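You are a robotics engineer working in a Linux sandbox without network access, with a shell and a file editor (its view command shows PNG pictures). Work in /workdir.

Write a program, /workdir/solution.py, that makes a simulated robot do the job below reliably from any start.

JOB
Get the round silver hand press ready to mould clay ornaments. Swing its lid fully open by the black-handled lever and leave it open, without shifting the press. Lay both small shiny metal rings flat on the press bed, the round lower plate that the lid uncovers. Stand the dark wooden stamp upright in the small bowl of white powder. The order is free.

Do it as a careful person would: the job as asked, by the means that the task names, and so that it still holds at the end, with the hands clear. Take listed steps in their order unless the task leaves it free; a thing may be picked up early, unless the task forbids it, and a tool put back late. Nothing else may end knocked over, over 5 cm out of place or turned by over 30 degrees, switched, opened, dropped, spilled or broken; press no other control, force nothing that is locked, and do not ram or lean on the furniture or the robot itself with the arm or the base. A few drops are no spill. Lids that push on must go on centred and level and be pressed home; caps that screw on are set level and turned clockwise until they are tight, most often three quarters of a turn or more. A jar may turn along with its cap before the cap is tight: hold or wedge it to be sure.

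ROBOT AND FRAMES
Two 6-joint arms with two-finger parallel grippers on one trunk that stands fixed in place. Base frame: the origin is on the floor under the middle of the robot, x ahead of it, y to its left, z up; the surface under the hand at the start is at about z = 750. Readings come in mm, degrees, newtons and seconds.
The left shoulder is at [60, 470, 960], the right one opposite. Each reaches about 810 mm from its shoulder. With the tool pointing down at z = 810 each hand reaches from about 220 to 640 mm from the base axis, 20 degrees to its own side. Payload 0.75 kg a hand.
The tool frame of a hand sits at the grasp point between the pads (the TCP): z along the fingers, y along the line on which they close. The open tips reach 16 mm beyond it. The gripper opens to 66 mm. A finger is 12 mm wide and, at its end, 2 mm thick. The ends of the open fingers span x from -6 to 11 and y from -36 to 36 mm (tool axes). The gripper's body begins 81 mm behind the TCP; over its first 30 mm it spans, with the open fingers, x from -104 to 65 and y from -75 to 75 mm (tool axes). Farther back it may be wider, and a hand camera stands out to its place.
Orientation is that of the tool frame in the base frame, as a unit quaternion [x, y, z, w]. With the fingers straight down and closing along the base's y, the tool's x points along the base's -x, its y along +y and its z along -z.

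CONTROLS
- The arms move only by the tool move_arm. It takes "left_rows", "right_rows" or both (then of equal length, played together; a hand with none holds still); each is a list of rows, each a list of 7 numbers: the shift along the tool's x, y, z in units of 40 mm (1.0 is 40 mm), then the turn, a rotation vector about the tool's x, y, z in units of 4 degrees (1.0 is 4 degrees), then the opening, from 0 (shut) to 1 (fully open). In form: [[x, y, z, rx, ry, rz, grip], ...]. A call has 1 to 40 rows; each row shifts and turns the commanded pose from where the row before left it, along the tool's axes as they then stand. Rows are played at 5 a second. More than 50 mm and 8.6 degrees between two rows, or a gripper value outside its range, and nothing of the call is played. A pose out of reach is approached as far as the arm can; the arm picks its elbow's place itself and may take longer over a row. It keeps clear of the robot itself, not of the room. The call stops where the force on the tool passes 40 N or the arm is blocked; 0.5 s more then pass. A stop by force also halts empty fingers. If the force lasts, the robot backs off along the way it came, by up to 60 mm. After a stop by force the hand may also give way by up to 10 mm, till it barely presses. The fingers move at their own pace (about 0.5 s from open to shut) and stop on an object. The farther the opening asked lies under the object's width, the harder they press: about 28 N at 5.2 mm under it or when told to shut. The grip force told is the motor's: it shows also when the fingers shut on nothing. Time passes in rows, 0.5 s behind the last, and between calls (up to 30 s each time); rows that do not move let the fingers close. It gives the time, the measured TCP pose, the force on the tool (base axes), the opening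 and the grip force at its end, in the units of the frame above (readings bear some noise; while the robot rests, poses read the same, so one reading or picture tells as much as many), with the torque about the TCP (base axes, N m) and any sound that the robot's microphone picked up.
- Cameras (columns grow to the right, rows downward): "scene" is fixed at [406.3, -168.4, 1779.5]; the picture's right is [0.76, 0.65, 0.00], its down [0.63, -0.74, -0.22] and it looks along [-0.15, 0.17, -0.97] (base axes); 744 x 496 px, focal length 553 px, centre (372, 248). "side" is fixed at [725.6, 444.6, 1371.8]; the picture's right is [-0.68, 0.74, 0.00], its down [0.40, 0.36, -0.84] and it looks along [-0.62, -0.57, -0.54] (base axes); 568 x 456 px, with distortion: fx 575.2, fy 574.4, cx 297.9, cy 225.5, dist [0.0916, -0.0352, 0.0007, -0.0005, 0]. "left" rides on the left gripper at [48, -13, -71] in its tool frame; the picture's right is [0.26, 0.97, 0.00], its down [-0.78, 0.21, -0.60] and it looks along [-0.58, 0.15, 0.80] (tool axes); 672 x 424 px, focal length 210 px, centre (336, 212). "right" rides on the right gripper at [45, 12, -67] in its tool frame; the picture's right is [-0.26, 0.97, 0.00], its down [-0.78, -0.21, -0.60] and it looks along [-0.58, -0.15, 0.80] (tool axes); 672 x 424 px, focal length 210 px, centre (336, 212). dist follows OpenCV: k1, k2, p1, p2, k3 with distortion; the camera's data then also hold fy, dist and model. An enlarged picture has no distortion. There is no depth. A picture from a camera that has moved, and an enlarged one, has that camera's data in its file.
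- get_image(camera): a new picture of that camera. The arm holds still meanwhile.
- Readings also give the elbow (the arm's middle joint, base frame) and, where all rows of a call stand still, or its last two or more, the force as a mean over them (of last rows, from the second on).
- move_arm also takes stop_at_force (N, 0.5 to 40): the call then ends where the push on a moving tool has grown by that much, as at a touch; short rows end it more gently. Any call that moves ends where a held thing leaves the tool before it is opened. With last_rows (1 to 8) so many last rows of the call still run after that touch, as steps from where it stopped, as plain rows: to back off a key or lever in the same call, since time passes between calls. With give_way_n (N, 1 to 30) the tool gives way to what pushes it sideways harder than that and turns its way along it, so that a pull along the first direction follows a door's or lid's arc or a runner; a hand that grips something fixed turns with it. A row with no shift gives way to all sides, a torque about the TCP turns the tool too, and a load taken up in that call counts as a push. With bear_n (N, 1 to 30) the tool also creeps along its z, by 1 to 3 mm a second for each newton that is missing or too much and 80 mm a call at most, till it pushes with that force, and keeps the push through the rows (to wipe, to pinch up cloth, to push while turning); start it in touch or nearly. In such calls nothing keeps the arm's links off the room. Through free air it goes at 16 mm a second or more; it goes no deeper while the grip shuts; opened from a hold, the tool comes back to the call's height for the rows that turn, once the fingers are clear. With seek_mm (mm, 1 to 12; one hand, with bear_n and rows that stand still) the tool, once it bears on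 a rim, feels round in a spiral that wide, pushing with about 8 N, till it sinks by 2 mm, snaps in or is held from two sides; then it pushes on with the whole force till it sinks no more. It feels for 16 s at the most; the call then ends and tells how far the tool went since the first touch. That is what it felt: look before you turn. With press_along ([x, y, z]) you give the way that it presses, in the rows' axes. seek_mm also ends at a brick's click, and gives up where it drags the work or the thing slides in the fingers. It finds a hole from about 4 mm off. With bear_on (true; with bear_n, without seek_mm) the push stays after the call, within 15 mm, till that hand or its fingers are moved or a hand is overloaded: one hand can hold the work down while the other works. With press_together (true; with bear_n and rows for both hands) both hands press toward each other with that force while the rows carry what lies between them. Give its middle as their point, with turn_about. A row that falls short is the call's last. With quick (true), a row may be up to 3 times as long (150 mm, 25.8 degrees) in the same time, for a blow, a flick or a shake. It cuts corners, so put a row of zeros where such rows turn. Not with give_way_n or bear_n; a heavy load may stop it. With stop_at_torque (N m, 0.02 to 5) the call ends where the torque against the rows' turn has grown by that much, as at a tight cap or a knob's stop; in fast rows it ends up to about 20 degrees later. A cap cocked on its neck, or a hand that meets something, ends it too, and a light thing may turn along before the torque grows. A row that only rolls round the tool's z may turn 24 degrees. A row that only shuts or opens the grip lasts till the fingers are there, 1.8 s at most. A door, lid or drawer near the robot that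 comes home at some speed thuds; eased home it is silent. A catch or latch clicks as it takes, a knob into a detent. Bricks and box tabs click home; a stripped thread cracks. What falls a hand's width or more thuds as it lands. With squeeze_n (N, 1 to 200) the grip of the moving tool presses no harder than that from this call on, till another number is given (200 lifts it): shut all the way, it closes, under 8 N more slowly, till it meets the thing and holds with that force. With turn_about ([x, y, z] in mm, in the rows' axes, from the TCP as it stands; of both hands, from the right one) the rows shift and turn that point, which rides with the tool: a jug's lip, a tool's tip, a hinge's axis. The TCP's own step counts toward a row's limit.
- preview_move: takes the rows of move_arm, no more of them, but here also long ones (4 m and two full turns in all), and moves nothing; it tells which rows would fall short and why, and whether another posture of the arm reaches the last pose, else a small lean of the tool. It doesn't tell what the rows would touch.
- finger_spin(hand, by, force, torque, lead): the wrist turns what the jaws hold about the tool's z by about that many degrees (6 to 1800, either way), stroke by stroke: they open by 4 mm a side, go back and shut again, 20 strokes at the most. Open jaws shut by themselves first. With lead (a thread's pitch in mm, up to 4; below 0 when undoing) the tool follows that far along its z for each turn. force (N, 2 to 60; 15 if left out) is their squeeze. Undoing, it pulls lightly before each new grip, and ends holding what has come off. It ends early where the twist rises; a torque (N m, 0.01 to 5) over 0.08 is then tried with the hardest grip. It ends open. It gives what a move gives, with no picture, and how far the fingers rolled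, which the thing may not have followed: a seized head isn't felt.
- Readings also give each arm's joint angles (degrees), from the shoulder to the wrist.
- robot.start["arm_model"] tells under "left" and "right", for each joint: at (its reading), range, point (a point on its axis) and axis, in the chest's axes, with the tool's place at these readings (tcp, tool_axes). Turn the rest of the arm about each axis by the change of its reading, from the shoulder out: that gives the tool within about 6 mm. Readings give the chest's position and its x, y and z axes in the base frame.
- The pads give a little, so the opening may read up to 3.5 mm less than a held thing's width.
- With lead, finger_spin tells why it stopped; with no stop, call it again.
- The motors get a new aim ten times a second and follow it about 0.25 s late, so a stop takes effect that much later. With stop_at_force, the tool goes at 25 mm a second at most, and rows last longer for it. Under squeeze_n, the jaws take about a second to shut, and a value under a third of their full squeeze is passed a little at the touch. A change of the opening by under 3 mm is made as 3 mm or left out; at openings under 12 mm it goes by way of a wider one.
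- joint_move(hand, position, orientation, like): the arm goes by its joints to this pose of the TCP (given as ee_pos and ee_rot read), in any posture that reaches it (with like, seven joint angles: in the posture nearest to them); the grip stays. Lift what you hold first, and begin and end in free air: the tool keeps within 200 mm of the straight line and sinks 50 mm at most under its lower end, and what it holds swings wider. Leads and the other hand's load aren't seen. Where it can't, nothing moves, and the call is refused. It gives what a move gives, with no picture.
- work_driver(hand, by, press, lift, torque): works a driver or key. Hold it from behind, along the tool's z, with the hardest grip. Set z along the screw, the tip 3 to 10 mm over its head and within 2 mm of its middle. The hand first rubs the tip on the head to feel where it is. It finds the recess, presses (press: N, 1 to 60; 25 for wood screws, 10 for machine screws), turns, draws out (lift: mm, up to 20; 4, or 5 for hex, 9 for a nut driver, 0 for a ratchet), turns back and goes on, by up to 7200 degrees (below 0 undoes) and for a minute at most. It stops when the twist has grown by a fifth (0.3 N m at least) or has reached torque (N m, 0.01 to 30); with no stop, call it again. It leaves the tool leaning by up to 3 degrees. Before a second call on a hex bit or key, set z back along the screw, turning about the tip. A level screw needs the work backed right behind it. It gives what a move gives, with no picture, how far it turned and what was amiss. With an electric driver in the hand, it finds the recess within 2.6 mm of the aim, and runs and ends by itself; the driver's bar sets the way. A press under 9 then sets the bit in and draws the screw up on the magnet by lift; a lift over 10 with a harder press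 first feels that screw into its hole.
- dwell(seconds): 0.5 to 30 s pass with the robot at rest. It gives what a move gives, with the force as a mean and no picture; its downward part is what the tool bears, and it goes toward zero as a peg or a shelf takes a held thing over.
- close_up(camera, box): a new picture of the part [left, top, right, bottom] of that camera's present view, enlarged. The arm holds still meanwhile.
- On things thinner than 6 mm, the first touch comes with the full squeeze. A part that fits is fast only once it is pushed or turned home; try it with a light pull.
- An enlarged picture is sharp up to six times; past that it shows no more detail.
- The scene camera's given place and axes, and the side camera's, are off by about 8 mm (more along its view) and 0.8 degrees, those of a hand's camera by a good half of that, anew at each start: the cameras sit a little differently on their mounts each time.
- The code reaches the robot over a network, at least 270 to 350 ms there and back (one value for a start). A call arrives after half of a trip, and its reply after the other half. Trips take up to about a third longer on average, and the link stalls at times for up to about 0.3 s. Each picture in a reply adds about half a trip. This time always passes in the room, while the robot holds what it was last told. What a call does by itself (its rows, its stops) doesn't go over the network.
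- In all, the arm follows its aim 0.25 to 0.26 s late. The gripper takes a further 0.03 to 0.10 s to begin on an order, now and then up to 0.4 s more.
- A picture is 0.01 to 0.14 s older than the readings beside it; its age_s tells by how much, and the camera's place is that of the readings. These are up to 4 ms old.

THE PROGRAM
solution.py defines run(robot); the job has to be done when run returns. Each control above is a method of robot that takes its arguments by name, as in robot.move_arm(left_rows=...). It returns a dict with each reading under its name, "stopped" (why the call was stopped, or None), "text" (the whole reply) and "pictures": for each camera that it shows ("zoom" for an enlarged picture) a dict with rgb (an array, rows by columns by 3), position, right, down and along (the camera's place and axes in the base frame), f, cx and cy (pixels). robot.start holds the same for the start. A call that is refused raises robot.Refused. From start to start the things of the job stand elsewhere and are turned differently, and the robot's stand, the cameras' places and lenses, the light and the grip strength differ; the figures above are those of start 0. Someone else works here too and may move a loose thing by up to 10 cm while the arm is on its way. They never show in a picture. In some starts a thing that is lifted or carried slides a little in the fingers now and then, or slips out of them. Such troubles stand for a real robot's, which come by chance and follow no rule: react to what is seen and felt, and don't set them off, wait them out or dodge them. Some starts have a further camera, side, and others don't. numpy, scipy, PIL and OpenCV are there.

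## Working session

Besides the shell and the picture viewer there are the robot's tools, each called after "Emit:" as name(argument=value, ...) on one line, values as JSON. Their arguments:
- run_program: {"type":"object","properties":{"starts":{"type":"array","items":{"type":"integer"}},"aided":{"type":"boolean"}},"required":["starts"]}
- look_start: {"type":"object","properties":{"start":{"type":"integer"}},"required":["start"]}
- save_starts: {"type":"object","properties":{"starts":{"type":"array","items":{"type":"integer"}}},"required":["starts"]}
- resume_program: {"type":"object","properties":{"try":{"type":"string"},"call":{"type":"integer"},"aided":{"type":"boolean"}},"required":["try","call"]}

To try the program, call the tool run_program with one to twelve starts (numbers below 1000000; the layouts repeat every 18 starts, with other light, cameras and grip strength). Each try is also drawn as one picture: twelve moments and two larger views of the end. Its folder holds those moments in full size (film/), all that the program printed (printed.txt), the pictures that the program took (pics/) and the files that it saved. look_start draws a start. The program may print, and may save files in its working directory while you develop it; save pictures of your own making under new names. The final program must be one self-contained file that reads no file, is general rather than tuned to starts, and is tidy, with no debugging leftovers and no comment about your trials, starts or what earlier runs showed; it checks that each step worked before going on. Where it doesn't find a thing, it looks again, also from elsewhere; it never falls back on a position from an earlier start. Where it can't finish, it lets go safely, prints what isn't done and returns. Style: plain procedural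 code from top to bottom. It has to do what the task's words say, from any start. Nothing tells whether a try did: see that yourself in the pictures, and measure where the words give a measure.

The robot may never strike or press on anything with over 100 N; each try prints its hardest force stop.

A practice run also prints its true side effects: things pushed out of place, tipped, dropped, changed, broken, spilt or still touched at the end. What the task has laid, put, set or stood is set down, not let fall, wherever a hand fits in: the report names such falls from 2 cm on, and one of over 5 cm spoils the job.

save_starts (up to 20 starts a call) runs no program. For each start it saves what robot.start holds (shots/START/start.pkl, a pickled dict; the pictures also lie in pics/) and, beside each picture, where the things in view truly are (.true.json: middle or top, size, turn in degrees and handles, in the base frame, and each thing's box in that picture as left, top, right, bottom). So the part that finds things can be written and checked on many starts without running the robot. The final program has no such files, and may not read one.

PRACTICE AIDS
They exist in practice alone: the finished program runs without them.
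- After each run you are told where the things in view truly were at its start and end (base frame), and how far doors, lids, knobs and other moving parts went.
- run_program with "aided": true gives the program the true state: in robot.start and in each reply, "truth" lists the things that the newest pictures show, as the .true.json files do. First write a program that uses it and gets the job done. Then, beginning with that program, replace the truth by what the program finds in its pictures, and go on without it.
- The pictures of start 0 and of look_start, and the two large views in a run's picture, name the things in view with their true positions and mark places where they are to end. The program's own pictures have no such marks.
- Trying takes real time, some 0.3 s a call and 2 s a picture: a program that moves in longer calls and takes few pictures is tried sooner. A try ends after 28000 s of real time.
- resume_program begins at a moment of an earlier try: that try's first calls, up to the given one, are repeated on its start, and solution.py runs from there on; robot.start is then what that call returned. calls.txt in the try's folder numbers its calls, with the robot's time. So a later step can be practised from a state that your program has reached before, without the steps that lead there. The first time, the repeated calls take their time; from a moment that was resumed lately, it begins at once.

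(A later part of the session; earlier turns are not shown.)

```bash
cd /workdir && sed -n 330,700p solution.py
```

```text
        if load:
            body = p + placed(SHAPES[load[0]]["bulk"], load[1]) @ R.T
            gap = min(gap, cdist(body, points).min(), (body[:, 2] - floor_at(things, body)).min())
        return min(gap, margin)

    def lift(spot, axes):
        """The least rise that gives a pose its margin, or else the one that gives it most room."""
        def worth(h):
            gap = room(spot + h * Z, axes)
            return gap if gap >= margin else gap - h / 50

        return first_good(range(0, 90, 4), worth, margin)[1]

    def lifted(poses):
        poses = [tool(arm)] + poses
        spots = np.array([pose[0] for pose in poses])
        lifts = (np.array([lift(*pose) for pose in poses]) - 0.7 * cdist(spots, spots)).max(1)
        return [(spot + h * Z, axes) for (spot, axes), h in zip(poses, lifts)]

    def merit(way):
        if solve(arm, way, arm["q"]) is None:
            return -99
        rise = max(spot[2] for spot, _ in way) - max(way[0][0][2], p[2])
        return min(room(*pose) for pose in way) - (max(rise - 20, 0) / 20 if load else 0)

    ways = [line(arm, p, R, pace, bulge) for bulge in ((0, 0, 0), (-50, -50, 0), (-100, 0, 0))]
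    ways.insert(3 if load else 1, sweep(arm, p, R, pace))
    least = min(room(*tool(arm)), room(p, R), margin) - 1
    value, way = first_good(map(lifted, ways), merit, margin - 2 if load else least)
    if value < min(least, 3):
        raise Trouble("the %s hand has no clear way" % arm["hand"])
    if length(way[0][0] - tool(arm)[0]) > 3:
        move(robot, arm, *way[0], CREEP if load else SLOW)
    follow(robot, arm, way[1:], 0.2)


def set_grip(robot, arm, opening, rows=3):
    arm["grip"] = min(opening, OPEN)
    still = [[0, 0, 0, 0, 0, 0, arm["grip"] / OPEN]] * rows
    take_readings(arm, robot.move_arm(**{arm["hand"] + "_rows": still}, squeeze_n=18))


def visit(robot, arm, things, station):
    """Bring the empty hand, open, to a station; tells whether it got there."""
    for attempt in range(4):
        try:
            p, R = tool(arm)
            if p[2] < 860 or attempt:
                move(robot, arm, np.r_[p[:2] - 10 * attempt * R[:2, 2], max(p[2] + 15, 870)], R, SLOW)
            if arm["grip"] < OPEN:
                set_grip(robot, arm, OPEN)
            travel(robot, arm, things, np.array(station[:3], float), frame(*station[3:]))
            return True
        except (Trouble, robot.Refused) as trouble:
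            print("On the way:", trouble)
    return False


# ---------------------------------------------------------------- cameras

def camera_pose(arm, q, fix):
    p, R, _ = forward(arm, q + fix[:6])
    return p + R @ (arm["lens"] + fix[6:9]), R @ rot(fix[9:]) @ arm["look"]


def make_view(arm, picture):
    p, R = camera_pose(arm, arm["q"], arm["fix"])
    return {"arm": arm, "q": arm["q"], "opening": arm["opening"], "p": p, "R": R, "f": picture["f"],
            "c": np.array([picture["cx"], picture["cy"]]) - 0.5, "rgb": picture["rgb"]}


def look(robot, arm):
    return make_view(arm, robot.get_image(camera=arm["hand"])["pictures"][arm["hand"]])


def tour(robot, arm, things, stations, vary=False):
    """Pictures from these stations or, with vary, from other places near them."""
    if vary:
        low, high = (-20, -40, 10, -15, -5), (20, 40, 30, 15, 5)
        stations = stations + np.random.default_rng().uniform(low, high, (len(stations), 5))
    return [look(robot, arm) for station in stations if visit(robot, arm, things, station)]


def project(view, points):
    d = (points - view["p"]) @ view["R"]
    return view["c"] + view["f"] * d[..., :2] / np.maximum(d[..., 2:], 1.0)


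def search(score, mean, spread, first, rounds):
    """Maximise score by sampling around the best tries so far."""
    rng, cov = np.random.default_rng(0), np.diag(np.square(spread)).astype(float)
    for k in range(rounds):
        tries = rng.multivariate_normal(mean, cov, 400 if k else first)
        values = score(tries)
        best = tries[np.argsort(-values)[:25]]
        mean, cov = best.mean(0), np.atleast_2d(np.cov(best.T)) * 1.6
    return best[0], values.max()


def fit_lens(arm, views):
    """Shift of a hand camera on its mount, from the outline of the open fingers."""
    bright = np.mean([np.minimum(v["rgb"].max(2), 130) for v in views], 0)
    view = dict(views[0], p=arm["lens"], R=arm["look"])
    outline = np.array([[13, 47.4, -13], [6.8, 34.6, 17], [6.8, 33.85, 17], [-3.15, 33.5, 16.3], [-19.4, 38, -29]])
    points, normals = [], []
    for side, (k, n) in itertools.product((-1, 1), ((0, 20), (2, 14), (3, 24))):
        a, b = outline[k:k + 2] * [1, side, 1]
        t = side * unit(project(view, a) - project(view, b))
        points += list(np.linspace(a, b, n + 4)[2:-2])
        normals += [[t[1], -t[0]]] * n

    def contrast(shifts):
        uv, across = project(view, points - shifts[:, None]), 1.3 * blur * np.array(normals)
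        outer, inner = [ndi.map_coordinates(image, spots.T[::-1], order=1, mode="nearest")
                        for spots in (uv + across, uv - across)]
        return (outer - inner).mean(0)

    shift = np.zeros(3)
    for blur, spread in ((2.0, [7, 6, 9]), (0.7, [1, 1, 1.5])):
        image = ndi.gaussian_filter(bright, blur)
        shift, _ = search(contrast, shift, spread, 3000, 9)
    return shift


def in_tool_axes(view):
    arm = view["arm"]
    return dict(view, p=arm["lens"] + arm["fix"][6:9], R=rot(arm["fix"][9:]) @ arm["look"])


def free_pixels(view):
    """The part of a hand camera's picture that the fingers leave free."""
    lens, mask = in_tool_axes(view), np.zeros(view["rgb"].shape[:2], np.uint8)
    finger = np.array([[7, 0.5, 17], [7, 2, 17], [-3.5, 0.3, 17], [-20, 4.5, -29], [-30, 6, -62], [-30, 8, -100],
                       [13, 15, -13], [16, 19, -22], [19, 30, -42], [26, 40, -52], [0, 45, -85]])
    for side in (-1, 1):
        corners = project(lens, (finger + view["opening"] / 2 * Y) * [1, side, 1])
        cv2.fillConvexPoly(mask, cv2.convexHull(corners.astype(np.int32)), 1)
    return cv2.dilate(mask, np.ones((5, 5), np.uint8)) == 0


def matched_rays(views):
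    """Pairs of views that share a feature, and the feature's ray in each of the two."""
    sift = cv2.SIFT_create(2500, contrastThreshold=0.01, enable_precise_upscale=True)
    earlier, pairs, rays = [], [], [np.zeros((0, 2, 3))]
    for i, view in enumerate(views):
        free = ndi.binary_erosion(free_pixels(view), iterations=4).astype(np.uint8)
        spots, codes = sift.detectAndCompute(cv2.cvtColor(view["rgb"], cv2.COLOR_RGB2GRAY), free)
        if len(spots) < 2:
            continue
        ray = unit(np.c_[(np.array([s.pt for s in spots]) - view["c"]) / view["f"], np.ones(len(spots))])
        codes = np.sqrt(codes / codes.sum(1, keepdims=True))
        for j, ray_j, codes_j in earlier:
            gap = 1 - codes @ codes_j.T
            k, two = gap.argmin(1), np.partition(gap, 1, axis=1)
            sure = (gap.argmin(0)[k] == np.arange(len(k))) & (two[:, 0] < 0.7 * two[:, 1])
            pairs += [(i, j)] * sure.sum()
            rays.append(np.stack([ray[sure], ray_j[k[sure]]], 1))
        earlier.append((i, ray, codes))
    return np.array(pairs, int).reshape(-1, 2), np.vstack(rays)


def calibrate(arms, views):
    """Fit each arm's fix (6 joint offsets, camera shift, camera turn) so that matched rays meet.

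    Returns the number of matches that agree, for the arm that has fewer.
    """
    owner = np.array([int(v["arm"] is arms[1]) for v in views])
    prior, spread = np.zeros((2, 12)), np.tile([1, 1, 1, 4, 4, 4, 0.25, 0.25, 0.25, 0.4, 0.4, 0.4], 2)
    for k, arm in enumerate(arms):
        prior[k, 6:9] = arm["fix"][6:9] = fit_lens(arm, [v for v in views if v["arm"] is arm])
    pairs, rays = matched_rays(views)

    def misses(fix):
        """In pixels: how far two rays pass each other, and how far apart they hit the table."""
        poses = [camera_pose(v["arm"], v["q"], fix[k]) for v, k in zip(views, owner)]
        p = np.array([pose[0] for pose in poses])[pairs]
        d = np.einsum("nkij,nkj->nki", np.array([pose[1] for pose in poses])[pairs], rays)
        base = unit(p[:, 1] - p[:, 0])
        skew = (np.cross(d[:, 0], d[:, 1]) * base).sum(1) / np.sqrt(2.0001 - np.square(d @ base[..., None]).sum((1, 2)))
        depth = (TABLE - p[..., 2]) / np.minimum(d[..., 2], -0.05)
        hits, mid = p + depth[..., None] * d, d.mean(1)
        apart = (hits[:, 0] - hits[:, 1]) / length(depth)[:, None]
        apart -= mid * (apart * mid).sum(1, keepdims=True)
        return views[0]["f"] * np.c_[skew, apart * (d[..., 2] < -0.3).all(1)[:, None]]

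    fix = prior.copy()
    for scale in np.r_[np.geomspace(15, 0.7, 14), [0.7] * 6]:
        e = misses(fix)
        J = np.stack([(misses(fix + 0.01 * step.reshape(2, 12)) - e).ravel() / 0.01 for step in np.eye(24)], 1)
        size = np.c_[e[:, 0], np.tile(length(e[:, 1:])[:, None], 3)]
        w = ((scale + size ** 2 / scale) ** -2 * ([1] + [scale < 3] * 3)).ravel()
        H = J.T @ (J * w[:, None]) + np.diag(spread ** -2.0)
        fix -= np.linalg.solve(H, J.T @ (w * e.ravel()) + (fix - prior).ravel() / spread ** 2).reshape(2, 12)
    for arm, row in zip(arms, fix):
        arm["fix"] = row
    for view in views:
        view["p"], view["R"] = camera_pose(view["arm"], view["q"], view["arm"]["fix"])
        view.pop("maps", None)
    return np.bincount(owner[pairs[abs(e[:, 0]) < 1]].ravel(), minlength=2).min()


# ---------------------------------------------------------------- finding things

def ramp(value, zero, one):
    return np.clip((value - zero) / (one - zero), 0, 1)


def cue_maps(view):
    """A sharp and a soft stack of maps: free, edge direction (two), dark red, black."""
    if "maps" not in view:
        rgb, free = cv2.GaussianBlur(view["rgb"].astype(np.float32), (0, 0), 0.7), free_pixels(view)
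        r, g, b = np.moveaxis(rgb, 2, 0)
        hue, light, warm = (g - b) / np.maximum(r - b, 1), rgb.mean(2), (r - b) / (r + 10)
        wood = free & (warm > 0.37) & (r > 90)
        wood_hue, wood_light = (np.median(hue[wood]), np.median(light[wood])) if wood.sum() > 2000 else (0.44, 120)
        red = ramp(wood_hue - hue, 0.03, 0.12) * ramp(light / wood_light, 1.05, 0.8) * ramp(warm, 0.1, 0.25)
        black = ramp(light / wood_light, 0.85, 0.55) * ramp(warm, 0.5, 0.3)
        gy, gx = np.gradient(np.log(rgb + 25), axis=(0, 1))
        tensor = [m.sum(2) for m in (gx * gx - gy * gy, 2 * gx * gy, gx * gx + gy * gy)]
        view["maps"] = []
        for blur in (0.6, 1.4):
            a, c, t = [cv2.GaussianBlur(m, (0, 0), blur) for m in tensor]
            t = np.sqrt(t * (t + 0.012)) + 1e-6
            maps = np.stack([free, a / t, c / t, red, black], 2) * free[..., None]
            view["maps"].append(np.pad(maps.astype(np.float32), ((1, 1), (1, 1), (0, 0))))
    return view["maps"]


def cues_at(view, soft, points):
    maps = cue_maps(view)[soft]
    uv = view["c"].astype(np.float32) + 1.5 + view["f"] * points[..., :2] / np.maximum(points[..., 2:], 1)
    column, row = [np.clip(uv[..., k], 0, maps.shape[1 - k] - 1).astype(int) for k in (0, 1)]
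    return maps[row, column]


def likeness(views, name, poses, soft=False):
    """From 0 to 1: how well the views show the thing at each of these poses."""
    model, poses = SHAPES[name], np.atleast_2d(poses)
    turns = np.swapaxes(Rot.from_rotvec(poses[:, 3:], degrees=True).as_matrix(), 1, 2)
    edge, edge_seen, colour, colour_seen = np.zeros((4, len(poses)))
    for view in views:
        origin = (poses[:, :3] - view["p"]) @ view["R"]
        near = length(origin) < 560
        R, origin = (turns[near] @ view["R"]).astype(np.float32), origin[near, None].astype(np.float32)
        if name in LOOSE:
            R[:, 0] = unit(np.cross(origin[:, 0], R[:, 2]))  # a round thing shows the same side to every camera
            R[:, 1] = np.cross(R[:, 2], R[:, 0])
        p, t = origin + model["edges"][:, 0] @ R, model["edges"][:, 1] @ R
        tx, ty = np.moveaxis(t[..., :2] * p[..., 2:] - p[..., :2] * t[..., 2:], 2, 0)
        course = np.stack([ty * ty - tx * tx, -2 * tx * ty], 2) / (tx * tx + ty * ty + 1e-6)[..., None]
        if name in LOOSE:
            course -= course.mean(1, keepdims=True)  # a straight line must not pass for a circle seen edge-on
        cue = cues_at(view, soft, p)
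        edge[near] += (cue[..., 1:3] * course).sum(2).mean(1)
        edge_seen[near] += cue[..., 0].mean(1)
        if model["colour"]:
            cue = cues_at(view, soft, origin + model["skin"] @ R)
            colour[near] += cue[..., model["colour"]].mean(1)
            colour_seen[near] += cue[..., 0].mean(1)
    least = 0.55 + 0.1 * len(views)
    edge = np.maximum(edge, 0) / np.maximum(edge_seen, least)
    return np.sqrt(edge * colour / np.maximum(colour_seen, least)) if model["colour"] else edge


def refine(score, pose, spread):
    """Improve a pose along the axes that have a spread; returns the pose and its score."""
    free = np.flatnonzero(spread)
    basis = np.eye(6)[free]
    step, value = search(lambda s: score(pose + s @ basis), np.zeros(len(free)), np.array(spread)[free],
                         300 * len(free), 3 + len(free))
    return pose + step @ basis, value


def grid(things, low, high, step=3.0):
    """Upright poses all over a patch of the table, each on what lies there."""
    xs, ys = [np.arange(a, b + 1, step) for a, b in zip(low, high)]
    poses = np.stack(np.meshgrid(xs, ys, 0, 0, 0, 0), -1).reshape(-1, 6)
    poses[:, 2] = floor_at(things, poses)
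    return poses


def scan(views, name, poses, spread=(2, 2, 0, 0, 0, 0)):
    """The best of these poses, refined, and its score."""
    parts = np.array_split(poses, len(poses) // 20000 + 1)
    values = np.concatenate([likeness(views, name, part, True) for part in parts])
    found = []
    for _ in range(3):
        best = poses[values.argmax()]
        values[length(poses - best) < 10] = -1
        found.append(refine(lambda tries: likeness(views, name, tries), best, spread))
    return max(found, key=lambda f: f[1])


def find_thing(views, things, name, low, high):
    """Pose and score of a thing: upright, unless it is seen clearly better askew or on its side."""
    poses = grid(things, low, high)
    for other in set(LOOSE) & set(things):
        poses = poses[length(poses[:, :2] - things[other][:2]) > 25]
    if "bowl" in things and name != "stamp":
        poses = poses[length(poses[:, :2] - things["bowl"][:2]) > 60]
    upright, value = scan(views, name, poses)
    if name not in LOOSE:
        return upright, value
    plain = value > 1.2 * SURE[name]
    if plain:
        poses = poses[length(poses[:, :2] - upright[:2]) < 40]
    radius, lean = LOOSE[name][2:]
    headings = range(0, 360, 20) if name == "stamp" else range(90, 270, 20)
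    lying = np.vstack([poses[::3] + np.r_[0, 0, radius, rot(heading * Z) @ Y * lean] for heading in headings])
    pose, best = max((scan(views, name, tries, (3, 3, 3, 8, 8, 0)) for tries in (poses + [0, 0, 8, 0, 0, 0], lying)),
                     key=lambda f: f[1])
    return (pose, best) if best > value + (0.1 if plain else 0.04) else (upright, value)


def confirm(view, things, name):
    """Update a thing's pose from a close look, provided that it is still about there."""
    pose, value = scan([view], name, things[name] + grid({}, (-15, -15), (15, 15)) * [1, 1, 0, 0, 0, 0])
    if value < 0.87 * SURE[name] or length(pose - things[name]) > 15:
        raise Trouble("the %s is no longer where it was" % name)
    things[name] = pose
    return pose


def lid_poses(states):
    """Lid poses of press states [x, y, z, lid angle, 0, turn]."""
    turns = Rot.from_rotvec(np.outer(states[:, 5], Z), degrees=True)
    lids = turns * Rot.from_rotvec(np.outer(-states[:, 3], X), degrees=True)
    return np.c_[states[:, :3] + turns.apply(HINGE), lids.as_rotvec(degrees=True)]


def find_press(views):
    """State and score of the press. The shut lid or the bare bed gives its middle, the black handle the rest."""
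    def lid_score(states):
        return likeness(views, "lid", lid_poses(states))

    def open_score(states):
        return np.sqrt(lid_score(states) * likeness(views, "press", states * [1, 1, 1, 0, 0, 1]))

    found = []
    for name, score, angles, play in (("disc", lid_score, [0], 0), ("press", open_score, range(20, 110, 4), 2)):
        middle, _ = scan(views, name, grid({}, *AREA))
        states = middle + [[0, 0, 0, angle, 0, turn] for angle in angles for turn in range(-180, 180, 2)]
        found.append(refine(score, states[score(states).argmax()], [2, 2, 0, play, 0, 1]))
    return max(found, key=lambda f: f[1])


def find_all(views):
    """Poses of the things that these views show for sure."""
    things = {}
    state, value = find_press(views)
    if value > SURE["press"]:
        things["press"], things["lid"] = state * [1, 1, 1, 0, 0, 1], lid_poses(state[None])[0]
    for name in ("bowl", *LOOSE):
        pose, value = find_thing(views, things, name, *AREA)
        if value > SURE[name]:
            things[name] = pose
    return things


def survey(robot, arm, things):
    """Find all things anew; while one is missing, look again from other places."""
    stations = list(SURVEY)
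    if "press" in things:
        stations.append((*(things["press"][:2] - [170, 90]), 960, 55, 45))
    views = tour(robot, arm, things, stations)
    found = find_all(views)
    for _ in range(2):
        if len(found) == 6:
            break
        views = views[-6:] + tour(robot, arm, things, SECOND_LOOK, vary=True)
        found = max(found, find_all(views), key=len)
```

```bash
cd /workdir && for s in 1008 1016; do echo "=== $s"; ls -la runs/016_start$s; echo "--- printed"; cat runs/016_start$s/printed.txt; echo "--- calls"; tail -n 12 runs/016_start$s/calls.txt | cut -c1-300; done; free -m; nproc
```

```text
=== 1008
total 1448
drwxr-xr-x  4 agent agent    4096 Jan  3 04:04 .
drwxr-xr-x 81 agent agent    4096 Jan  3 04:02 ..
-rw-r--r--  1 agent agent     937 Jan  1  1970 calls.txt
drwxr-xr-x  2 agent agent    4096 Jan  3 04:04 film
-rw-r--r--  1 agent agent 1409915 Jan  1  1970 film.png
drwxr-xr-x  2 agent agent    4096 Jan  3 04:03 pics
-rw-r--r--  1 agent agent       0 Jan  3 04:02 printed.txt
-rw-r--r--  1 agent agent   47270 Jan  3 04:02 solution.py
--- printed
--- calls
35 53.8 s preview_move
36 56.5 s move_arm
37 57.0 s get_image
38 57.4 s preview_move
39 59.5 s move_arm
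40 59.8 s get_image
41 60.3 s preview_move
42 64.6 s move_arm
43 64.9 s get_image
44 65.4 s preview_move
45 67.9 s move_arm
46 68.2 s get_image
=== 1016
total 1568
drwxr-xr-x  4 agent agent    4096 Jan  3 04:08 .
drwxr-xr-x 81 agent agent    4096 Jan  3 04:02 ..
-rw-r--r--  1 agent agent    1949 Jan  1  1970 calls.txt
drwxr-xr-x  2 agent agent    4096 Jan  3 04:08 film
-rw-r--r--  1 agent agent 1534722 Jan  1  1970 film.png
drwxr-xr-x  2 agent agent    4096 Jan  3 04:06 pics
-rw-r--r--  1 agent agent       0 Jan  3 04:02 printed.txt
-rw-r--r--  1 agent agent   47270 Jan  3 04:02 solution.py
--- printed
--- calls
82 152.7 s preview_move
83 157.7 s move_arm
84 158.1 s get_image
85 158.6 s preview_move
86 162.1 s move_arm
87 162.4 s get_image
88 162.9 s preview_move
89 165.6 s move_arm
90 166.0 s get_image
91 166.5 s preview_move
92 169.7 s move_arm
93 170.0 s get_image
               total        used        free      shared  buff/cache   available
Mem:            3984         295        3779          13          68        3689
Swap:              0           0           0
2
```

```bash
cd /workdir && sed -n 700,1040p solution.py
```

```text
        found = max(found, find_all(views), key=len)
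    return found


# ---------------------------------------------------------------- the lid

def lean_of(pose):
    return np.degrees(np.arccos(np.clip(rot(pose[3:])[2, 2], -1, 1)))


def swing(press, angles, hold):
    """Tool poses that hold the handle from the side, one finger under it and one over it."""
    hand, shut, wide = hold
    poses = []
    for angle in angles:
        lid = lid_pose(press, angle)
        z = rot(press[3:]) @ frame(*(shut + np.subtract(wide, shut) * angle / LID_STOP))[:, 2]
        y = unit(np.cross(z, rot(lid[3:])[:, 1])) * (1 if hand == "left" else -1)
        poses.append((placed(HANDLE, lid) + 8 * z, np.c_[np.cross(y, z), y, z]))
    return poses


def freshness(tried, arm, R):
    """Halves for each like grip that was tried before."""
    return 0.5 ** sum(other is arm and length(turn_of(R.T @ axes)) < 15 for other, axes in tried)


def plan_lid(arms, things, tried):
    """The arm, its hold and the angle to swing to; over the last degrees the lid sinks open by its own weight."""
    angle, points = lean_of(things["lid"]), clutter(things, "press", "lid")

    def merit(option):
        arm, hold, end = option
        poses = swing(things["press"], np.linspace(angle, end, 6), hold)
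        p, R = poses[0]
        room = clearance([(p, R), (p - 45 * R[:, 2], R)], 40, points)
        return min(comfort(arm, poses), room, AMPLE) * freshness(tried, arm, R)

    value, option = first_good([(arm, hold, end) for end in (103, 101, 99) for hold in HOLDS for arm in arms
                                if arm["hand"] == hold[0] and end > angle], merit, 7.5)
    if value <= 0:
        raise Trouble("no hand has the reach and the room to swing the lid")
    tried.append((option[0], swing(things["press"], [angle], option[1])[0][1]))
    return option


def swing_to(robot, arm, press, hold, goal):
    """Swing the handle from where the hand is to this angle, in stages; bears with a few stops."""
    angles, stops = np.arange(LID_STOP), 0
    spots = np.array([p for p, _ in swing(press, angles, hold)])
    angle = angles[length(spots - tool(arm)[0]).argmin()]
    while angle != goal:
        end = np.clip(goal, angle - 40, min(2 * angle + 15, angle + 40))
        try:
            follow(robot, arm, swing(press, angle + (end - angle) * eased(abs(end - angle) / 3), hold))
            angle = end
        except Trouble:
            stops += 1
            if stops > 1:
                raise
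            angle = angles[length(spots - tool(arm)[0]).argmin()]


def open_lid(robot, arm, things, hold, end):
    """Swing the lid open with the handle loose between the fingers, so that they cannot drag the press."""
    press = things["press"]
    p, R = swing(press, [lean_of(things["lid"])], hold)[0]
    travel(robot, arm, things, p - 55 * R[:, 2] + 25 * Z, R)
    move(robot, arm, p - 45 * R[:, 2], R, SLOW, 2)
    seen = likeness([look(robot, arm)], "handle", things["lid"] + np.outer(range(-8, 9), np.r_[R[:, 1], 0, 0, 0]))
    if seen.max() < SURE["handle"]:
        raise Trouble("the handle is not where it was")
    set_grip(robot, arm, 40)
    try:
        if move(robot, arm, p, R, CREEP, 2) > 8:
            raise Trouble("the fingers did not get round the handle")
        set_grip(robot, arm, 25)
        try:
            swing_to(robot, arm, press, hold, end)
            things["lid"] = lid_pose(press, LID_STOP)
        except Trouble:
            things["lid"] = lid_pose(press, 0)
            swing_to(robot, arm, press, hold, 0)
            raise
    finally:
        for opening in (31, 37, 46):
            set_grip(robot, arm, opening, 1)
        p, R = tool(arm)
        move(robot, arm, p - 70 * R[:, 2], R, SLOW)


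# ---------------------------------------------------------------- loose things

def bearing(arm, p):
    d = p[:2] - arm["point"][0, :2]
    return np.degrees(np.arctan2(d[1], d[0]))


def above(p, R):
    """Where the hand waits over a grip: clear of the things, with the grip in the camera's view."""
    return p + np.r_[-30 * R[:2, 2], max(TABLE + 78 - p[2], 45)]


def grip_point(things, name, R):
    """Where the TCP goes to grip a thing: far enough back for the fingertips to miss what it stands on."""
    p = placed(LOOSE[name][0] * Z, things[name])
    return p + max(floor_at(things, p) + 21 - p[2], 0) * R[:, 2] / R[2, 2]


def held_pose(pose, p, R):
    """Pose of a thing in the axes of the tool, once the fingers have centred it."""
    foot, axis = (pose[:3] - p) @ R, rot(pose[3:])[:, 2] @ R
    return np.array([foot[0], 0, foot[2], 0, 180 + np.degrees(np.arctan2(-axis[0], -axis[2])), 0])


def resting(name, held, spot, heading):
    """Tool pose that sets a held thing on a spot: as upright as the hand can lean or, if that won't do, on its side."""
    angle, (radius, lean) = held[4] - 180, LOOSE[name][2:]
    tilt = np.clip(angle, -40, 48)
    if abs(angle - tilt) > 36:
        tilt = angle - np.sign(angle) * lean
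    R = frame(heading, tilt)
    return spot - R @ held[:3] + radius * abs(np.sin(np.radians(angle - tilt))) * Z, R


def goal_spots(things, name):
    """Where a thing may end, each spot with the most that it is worth. The first ring is best at the back."""
    if name == "stamp":
        return [(np.r_[things["bowl"][:2], POWDER], AMPLE)]
    taken = [pose for other, pose in things.items() if other in LOOSE and other != name and pose[2] > BED - 5]
    spots = []
    for radius in (26, 32, 38) if name == "large ring" else (34, 37, 40, 43):
        for turn in (0, 180, -45, 45, 135, -135, -90, 90):
            spot = np.r_[things["press"][:2], BED] + radius * rot(turn * Z)[:, 0]
            if all(length(spot[:2] - pose[:2]) > 58 for pose in taken):
                spots.append((spot, AMPLE if taken or abs(turn) < 60 else 7))
    return spots


def free_spots(things, name):
    """Bare spots between the arms, where a thing can be set aside and gripped anew."""
    spots = grid({}, (270, -260), (350, 60), 40)[:, :3]
    spots = spots[cdist(spots[:, :2], clutter(things, name)[:, :2]).min(1) > 60]
    return [(spot, AMPLE) for spot in spots[np.argsort(length(spots[:, :2] - [310, -100]))[:6]]]


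def plan_put(arm, things, name, held, spots):
    """Merit, and the spot, heading and worth, for setting a held thing down. Its top is best toward the shoulder."""
    points, askew = clutter(things, name, "press"), abs(held[4] - 184)

    def merit(option):
        spot, heading, worth = option
        p, R = resting(name, held, spot, heading)
        poses = [(p, R), (above(p, R), R)]
        room = clearance(poses, LOOSE[name][1] + 12, points)
        ease = (130 - askew) / 10 if spot[2] == TABLE else 59 - askew
        return min(room, comfort(arm, poses), worth, ease) if min(room, ease) > 0 else -99

    return first_good([(spot, bearing(arm, spot) + turn + 180 * (held[4] < 104), worth) for spot, worth in spots
                       for turn in (0, -25, 25, -50, 50, -75, 75)], merit)


def plan_pick(arms, things, name, tried):
    """The arm, the tool axes and the spots for a grip that brings the thing to its goal, or else aside."""
    pose, points, opening = things[name], clutter(things, name), min(LOOSE[name][1] + 20, OPEN)
    if lean_of(pose) < 20:
        options = [(arm, frame(bearing(arm, pose) + turn, tilt)) for tilt in (12, 22, 2, 30, 37) for arm in arms
                   for turn in (0, -20, 20, -40, 40, -60, 60, -80, 80)]
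    else:
        axis = rot(pose[3:])[:, 2]
        heading = np.degrees(np.arctan2(axis[1], axis[0]))
        options = [(arm, frame(heading + turn, tilt)) for turn in (0, 180, -15, 15, 165, 195)
                   for tilt in (-35, 35, -20, 20, -10, 10, 0) for arm in arms]

    def merit(option):
        arm, R = option
        p = grip_point(things, name, R)
        poses, held = [(p, R), (above(p, R), R)], held_pose(pose, p, R)
        value = min(clearance(poses, opening, points), comfort(arm, poses), (116 - abs(held[4] - 180)) / 2)
        if value <= 0:
            return value
        key = arm["hand"], round(held[4])
        if key not in puts:
            puts[key] = plan_put(arm, things, name, held, spots)[0]
        return min(value, puts[key], AMPLE) * freshness(tried, arm, R)

    for spots in (goal_spots(things, name), free_spots(things, name)):
        puts = {}
        value, option = first_good(options, merit)
        if value > 0.2:
            tried.append(option)
            return *option, spots
    raise Trouble("no hand has the reach and the room to move the " + name)


def holds(arm, name):
    return LOOSE[name][1] - 9 < arm["opening"] < LOOSE[name][1] + 4 and arm["grip"] == 0


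def pick(robot, arm, things, name, R):
    """Grip a thing after a close look at it; returns its pose in the tool's axes."""
    hover = above(grip_point(things, name, R), R)
    travel(robot, arm, things, hover + 20 * Z, R)
    set_grip(robot, arm, LOOSE[name][1] + 20)
    move(robot, arm, hover, R, SLOW, 2.5)
    pose = confirm(look(robot, arm), things, name)
    p = grip_point(things, name, R)
    move(robot, arm, (p + 3 * above(p, R)) / 4, R, CREEP, 1.5)
    if move(robot, arm, p, R, CREEP, 3) > 7:
        raise Trouble("the fingers did not get down beside the " + name)
    set_grip(robot, arm, 0, 7)
    if not holds(arm, name):
        set_grip(robot, arm, LOOSE[name][1] + 20)
        raise Trouble("the fingers did not close on the " + name)
    return held_pose(pose, *tool(arm))


def carry(robot, arm, things, name, held, spots):
    """Bring a held thing over one of the spots, see how it sits in the fingers, and give the pose that sets it down."""
    value, option = plan_put(arm, things, name, held, spots)
    if value <= -3:
        raise Trouble("there is no room to set the %s down" % name)
    spot, heading, _ = option
    p, R = resting(name, held, spot, heading)
    travel(robot, arm, things, p + (34 if spot[2] == POWDER else 14) * Z, R, (name, held))
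    if not holds(arm, name):
        raise Trouble("the %s slipped out of the fingers" % name)
    view = look(robot, arm)
    if spot[2] == POWDER:
        spot = np.r_[confirm(view, things, "bowl")[:2], POWDER]
    lens = in_tool_axes(view)
    seen, value = refine(lambda poses: likeness([lens], name, poses) - 0.004 * length(poses - held),
                         held, [4, 1, 4, 0, 6, 0])
    return resting(name, seen if value > 1.15 * SURE[name] else held, spot, heading)


def set_down(robot, arm, name, p, R):
    """A ring is pressed lightly onto its place; the stamp is not, so that it does not dig into the powder."""
    move(robot, arm, p + 10 * Z, R, CREEP, 2)
    move(robot, arm, p - (0 if name == "stamp" else 3) * Z, R, CREEP, 3)
    if tool(arm)[0][2] - p[2] > 10:
        raise Trouble("the %s did not get down to its place" % name)
    set_grip(robot, arm, LOOSE[name][1] + 12, 5)
    p, R = tool(arm)
    move(robot, arm, above(p, R), R, CREEP)


def move_thing(robot, arm, things, name, R, spots):
    """Take a thing to one of the spots. Failing that, set it aside; failing that, lower it where the hand is."""
    held = pick(robot, arm, things, name, R)
    for spots in (spots, free_spots(things, name)):
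        try:
            return set_down(robot, arm, name, *carry(robot, arm, things, name, held, spots))
        except (Trouble, robot.Refused) as trouble:
            if not holds(arm, name):
                raise
            print("%s: %s" % (name, trouble))
    p, R = tool(arm)
    body = p + placed(SHAPES[name]["bulk"], held) @ R.T
    try:
        move(robot, arm, p - (body[:, 2] - floor_at(things, body)).min() * Z, R, CREEP)
    finally:
        set_grip(robot, arm, LOOSE[name][1] + 12, 5)


# ---------------------------------------------------------------- the job

def is_done(things, step):
    base, reach, lean = ("bowl", 22, 12) if step == "stamp" else ("press", 50, 6)
    if step not in things or base not in things:
        return False
    pose = things[step]
    if step == "lid":
        return lean_of(pose) > LID_STOP - 4
    stands = lean_of(pose) < lean and abs(pose[2] - floor_at(things, pose)) < 8
    return stands and length(pose[:2] - things[base][:2]) < reach


def is_due(things, step):
    """Whether a step can and must be done now. A ring on the bed is moved again if it leaves the other no room."""
    if step not in things or "press" not in things:
        return False
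    if step in ("lid", "stamp"):
        return (step == "lid" or "bowl" in things) and not is_done(things, step)
    other = "small ring" if step == "large ring" else "large ring"
    if other not in things or not is_done(things, "lid"):
        return False
    if is_done(things, step):
        return not is_done(things, other) and not goal_spots(things, other)
    return bool(goal_spots(things, step)) or not is_done(things, other)


def do_step(robot, arms, things, step, tried):
    """One try at a step, by the arm that suits it; the other arm keeps out of the way."""
    left, right = arms
    arm = right
    try:
        arm, *plan = plan_lid(arms, things, tried) if step == "lid" else plan_pick((right, left), things, step, tried)
        if arm is left and not visit(robot, right, things, PARK["right"]):
            raise Trouble("the right arm is in the way")
        if step == "lid":
            open_lid(robot, arm, things, *plan)
        else:
            move_thing(robot, arm, things, step, *plan)
    except (Trouble, robot.Refused) as trouble:
        print("%s: %s" % (step, trouble))
    if arm is left:
        visit(robot, left, things, PARK["left"])


def run(robot):
    left, right = arms = [make_arm(robot.start, hand) for hand in ("left", "right")]
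    views = [make_view(arm, robot.start["pictures"][arm["hand"]]) for arm in arms]
    for attempt in range(3):
        if visit(robot, right, {}, PARK["right"]):
            views += tour(robot, left, {}, LEFT_TOUR, vary=attempt > 0)
        if visit(robot, left, {}, PARK["left"]):
            views += tour(robot, right, {}, SURVEY + SECOND_LOOK, vary=attempt > 0)
        if calibrate(arms, views) >= 100:
            break
    else:
        print("Nothing is done: the arms could not be calibrated.")
        return
    things = find_all([view for view in views if view["arm"] is right][-9:])

    tried, turns = {step: [] for step in STEPS}, dict.fromkeys(STEPS, 0)
    for _ in range(14):
        if all(is_done(things, step) for step in STEPS):
            break
        due = [step for step in STEPS if is_due(things, step)]
        if due:
            step = min(due, key=lambda step: turns[step] // 2)
            turns[step] += 1
            do_step(robot, arms, things, step, tried[step])
        things = survey(robot, right, things)

    visit(robot, right, things, PARK["right"])
    undone = [step for step in STEPS if not is_done(things, step)]
    print("Not done: " + ", ".join(undone) if undone else "The press is ready.")
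```

View /workdir/runs/016_start1016/film.png

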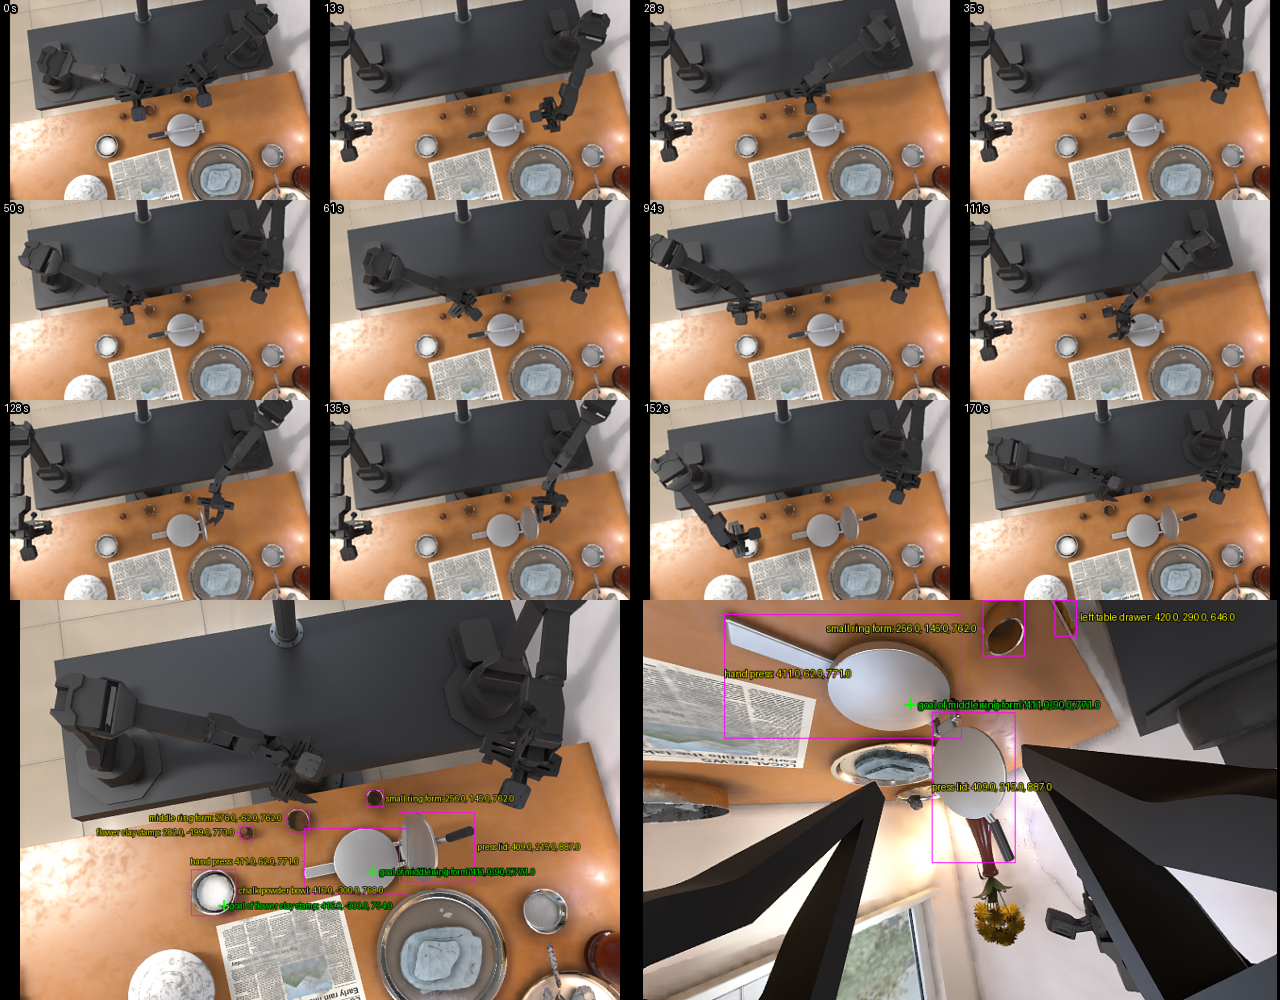

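```bash
cd /workdir && cat runs/016_start1008/pics/030_right.json; echo; cat dev/hook.py; cat dev/build.sh; ls shots | tr '\n' ' '; cat dev/all1.py | head -40; grep -n "note" dev/main.py | head -40
```

```text
{"position": [221.5, -318.1, 1022.2], "right": [0.2522, 0.9677, 0.0024], "down": [0.777, -0.204, 0.5955], "along": [0.5767, -0.1483, -0.8034], "f": 210.3, "cx": 336.0, "cy": 212.0, "age_s": 0.039}


import pickle, traceback, time
np.set_printoptions(precision=1, suppress=True, linewidth=200)
LOG, _look, _run, NOTES, _take, _find_all, FOUND, LAST = [], look, run, [], take_readings, find_all, [], {}
_print = print


def note(*a):
    open("notes.txt", "a").write(" ".join(("%.2f" % x) if isinstance(x, float) else str(x) for x in a) + "\n")


def print(*a):
    note("PRINT", *a); _print(*[str(x)[:110] for x in a])


def take_readings(arm, reply):
    _take(arm, reply)
    f = length(np.array(reply[arm["hand"] + "_ft_force"]))
    if f > 30 or reply.get("stopped") or "heard" in reply.get("text", ""):
        note("  !!", reply["time"], arm["hand"], "force", np.array(reply[arm["hand"] + "_ft_force"]), "q", arm["q"], reply.get("stopped"), [l for l in reply.get("text", "").split("\n") if "heard" in l])


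def look(robot, arm):
    r = robot.get_image(camera=arm["hand"])
    v = make_view(arm, r["pictures"][arm["hand"]])
    T = {t["name"]: t for t in r.get("truth", [])}
    LOG.append((v, T, tool(arm)))
    v["index"] = len(LOG) - 1
    news = []
    for k, t in T.items():
        if k in ("press lid", "press bed", "small ring form", "middle ring form", "flower clay stamp", "chalk powder bowl"):
            s = t["now"] if k == "press lid" else (t["top"], t["yaw"]) if k == "press bed" else (t["centre"], t["tilt"])
            if LAST.get(k) != s:
                news.append("%s %s" % (k, s)); LAST[k] = s
    if news:
        note("  pic", len(LOG) - 1, arm["hand"], "; ".join(news))
    return v


def find_all(views):
    t = time.process_time()
    found = _find_all(views)
    FOUND.append([v.get("index") for v in views])
    note("  survey", FOUND[-1], "cpu %.1f" % (time.process_time() - t))
    for v, _, _ in LOG:
        v.pop("maps", None)
    return found


_calibrate = calibrate


def calibrate(arms, views):
    n = _calibrate(arms, views)
    note("matches", n, arms[0]["fix"], arms[1]["fix"])
    return n


def run(robot):
    try:
        _run(robot)
    except Exception:
        note(traceback.format_exc()); _print(traceback.format_exc()[-400:])
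    for v, _, _ in LOG:
        v.pop("maps", None)
    pickle.dump(LOG, open("log.pkl", "wb")); pickle.dump(FOUND, open("found.pkl", "wb"))



note_look = look
#!/bin/bash
cd /workdir; grep -v -E '^\s*note(_look)?\(' dev/main.py > solution.py; python -c "import ast;ast.parse(open('solution.py').read())"; grep -n "note" solution.py; awk 'length>120{print FNR": "length}' solution.py; wc -l solution.py
0 1 10 11 12 13 14 15 16 17 2 3 4 5 6 7 8 9 from ring1 import *
NAMES.update({'stamp':'flower clay stamp','bowl':'chalk powder bowl'})
for run in sys.argv[1:]:
    last=None
    for k,(idx,views,T) in enumerate(surveys(run)):
        key=[np.round(np.array(T[n]['centre'])/8).tolist() for n in NAMES.values()]
        if key==last: continue
        last=key; state,pv=find_press(views); things={'press':state*[1,1,1,0,0,1]}; g=state[:2]-T['press bed']['top'][:2]; out=['press %.2f'%pv]
        for name in ('bowl','stamp','large ring','small ring'):
            t=T[NAMES[name]]; c=np.array(t['centre'][:2])+g; poses=grid(things,*AREA); d=length(poses[:,:2]-c)
            p1,v1=scan(views,name,poses[d<12]); far=poses[d>(22 if name!='bowl' else 35)]; v0=scan(views,name,far)[1]; vl=0
            if name in LOOSE and k==0:
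                radius,lean=LOOSE[name][2:]; sides=[np.r_[0,0,radius,rot(h*Z)@Y*lean] for h in range(0,360,20)]
                far=poses[d>60]; vl=scan(views,name,np.vstack([far[::3]+s for s in sides]),(3,3,3,8,8,0))[1]
            if name=='bowl': things[name]=p1
            out.append('%s %.2f/%.2f%s%s'%(name[:5],v1,v0,'/L%.2f'%vl if vl else '',' tilt%d'%t['tilt'] if t['tilt']>2 else ''))
        print(run,k,' | '.join(out),flush=True)
    L=pickle.load(open(f'/workdir/runs/{run}/log.pkl','rb'))
    for i,(v,T,(p,R)) in enumerate(L):
        if 10<v['opening']<21 and 'chalk powder bowl' in T:
            c=np.array(T['chalk powder bowl']['centre'][:2]); poses=grid({},c-110,c+110); d=length(poses[:,:2]-c)
            print('   hand',i,'z %.0f'%p[2],'%.2f/%.2f'%(scan([v],'bowl',poses[d<15])[1],scan([v],'bowl',poses[d>25])[1]),end=''); v.pop('maps')
    print(); del L
647:    note(name, "seen", pose - things[name], value)
681:    note("   press", state, value)
686:        note("   " + name, pose, value)
745:    note("lid plan", option[1:], value)
760:            note("swing", angle, tool(arm)[0] - swing(press, [angle], hold)[0][0], arm["opening"])
761:            note_look(robot, arm)
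776:    note("handle seen", seen.argmax() - 8, seen.max())
783:        note("at handle", tool(arm)[0] - p)
797:        note_look(robot, arm)
899:            note(name, "plan", option[0]["hand"], value, np.degrees(np.arctan2(-option[1][0, 1], option[1][1, 1])), np.degrees(np.arcsin(-option[1][2, 0])), spots[0][0])
920:    note(name, "miss", tool(arm)[0] - p)
922:    note(name, "opening", arm["opening"])
935:    note(name, "put", spot, heading, value)
946:    note(name, "held", held, seen - held, value, arm["opening"])
954:    note(name, "down", tool(arm)[0] - p)
955:    note_look(robot, arm)
1049:            note("STEP", step)
```

Emit:
save_starts(starts=[1008,1016])

```text
shots/1008: start.pkl, pics/000_scene.true.json, pics/000_right.true.json, pics/000_left.true.json, pics/000_side.true.json
shots/1016: start.pkl, pics/000_scene.true.json, pics/000_right.true.json, pics/000_left.true.json, pics/000_side.true.json
```

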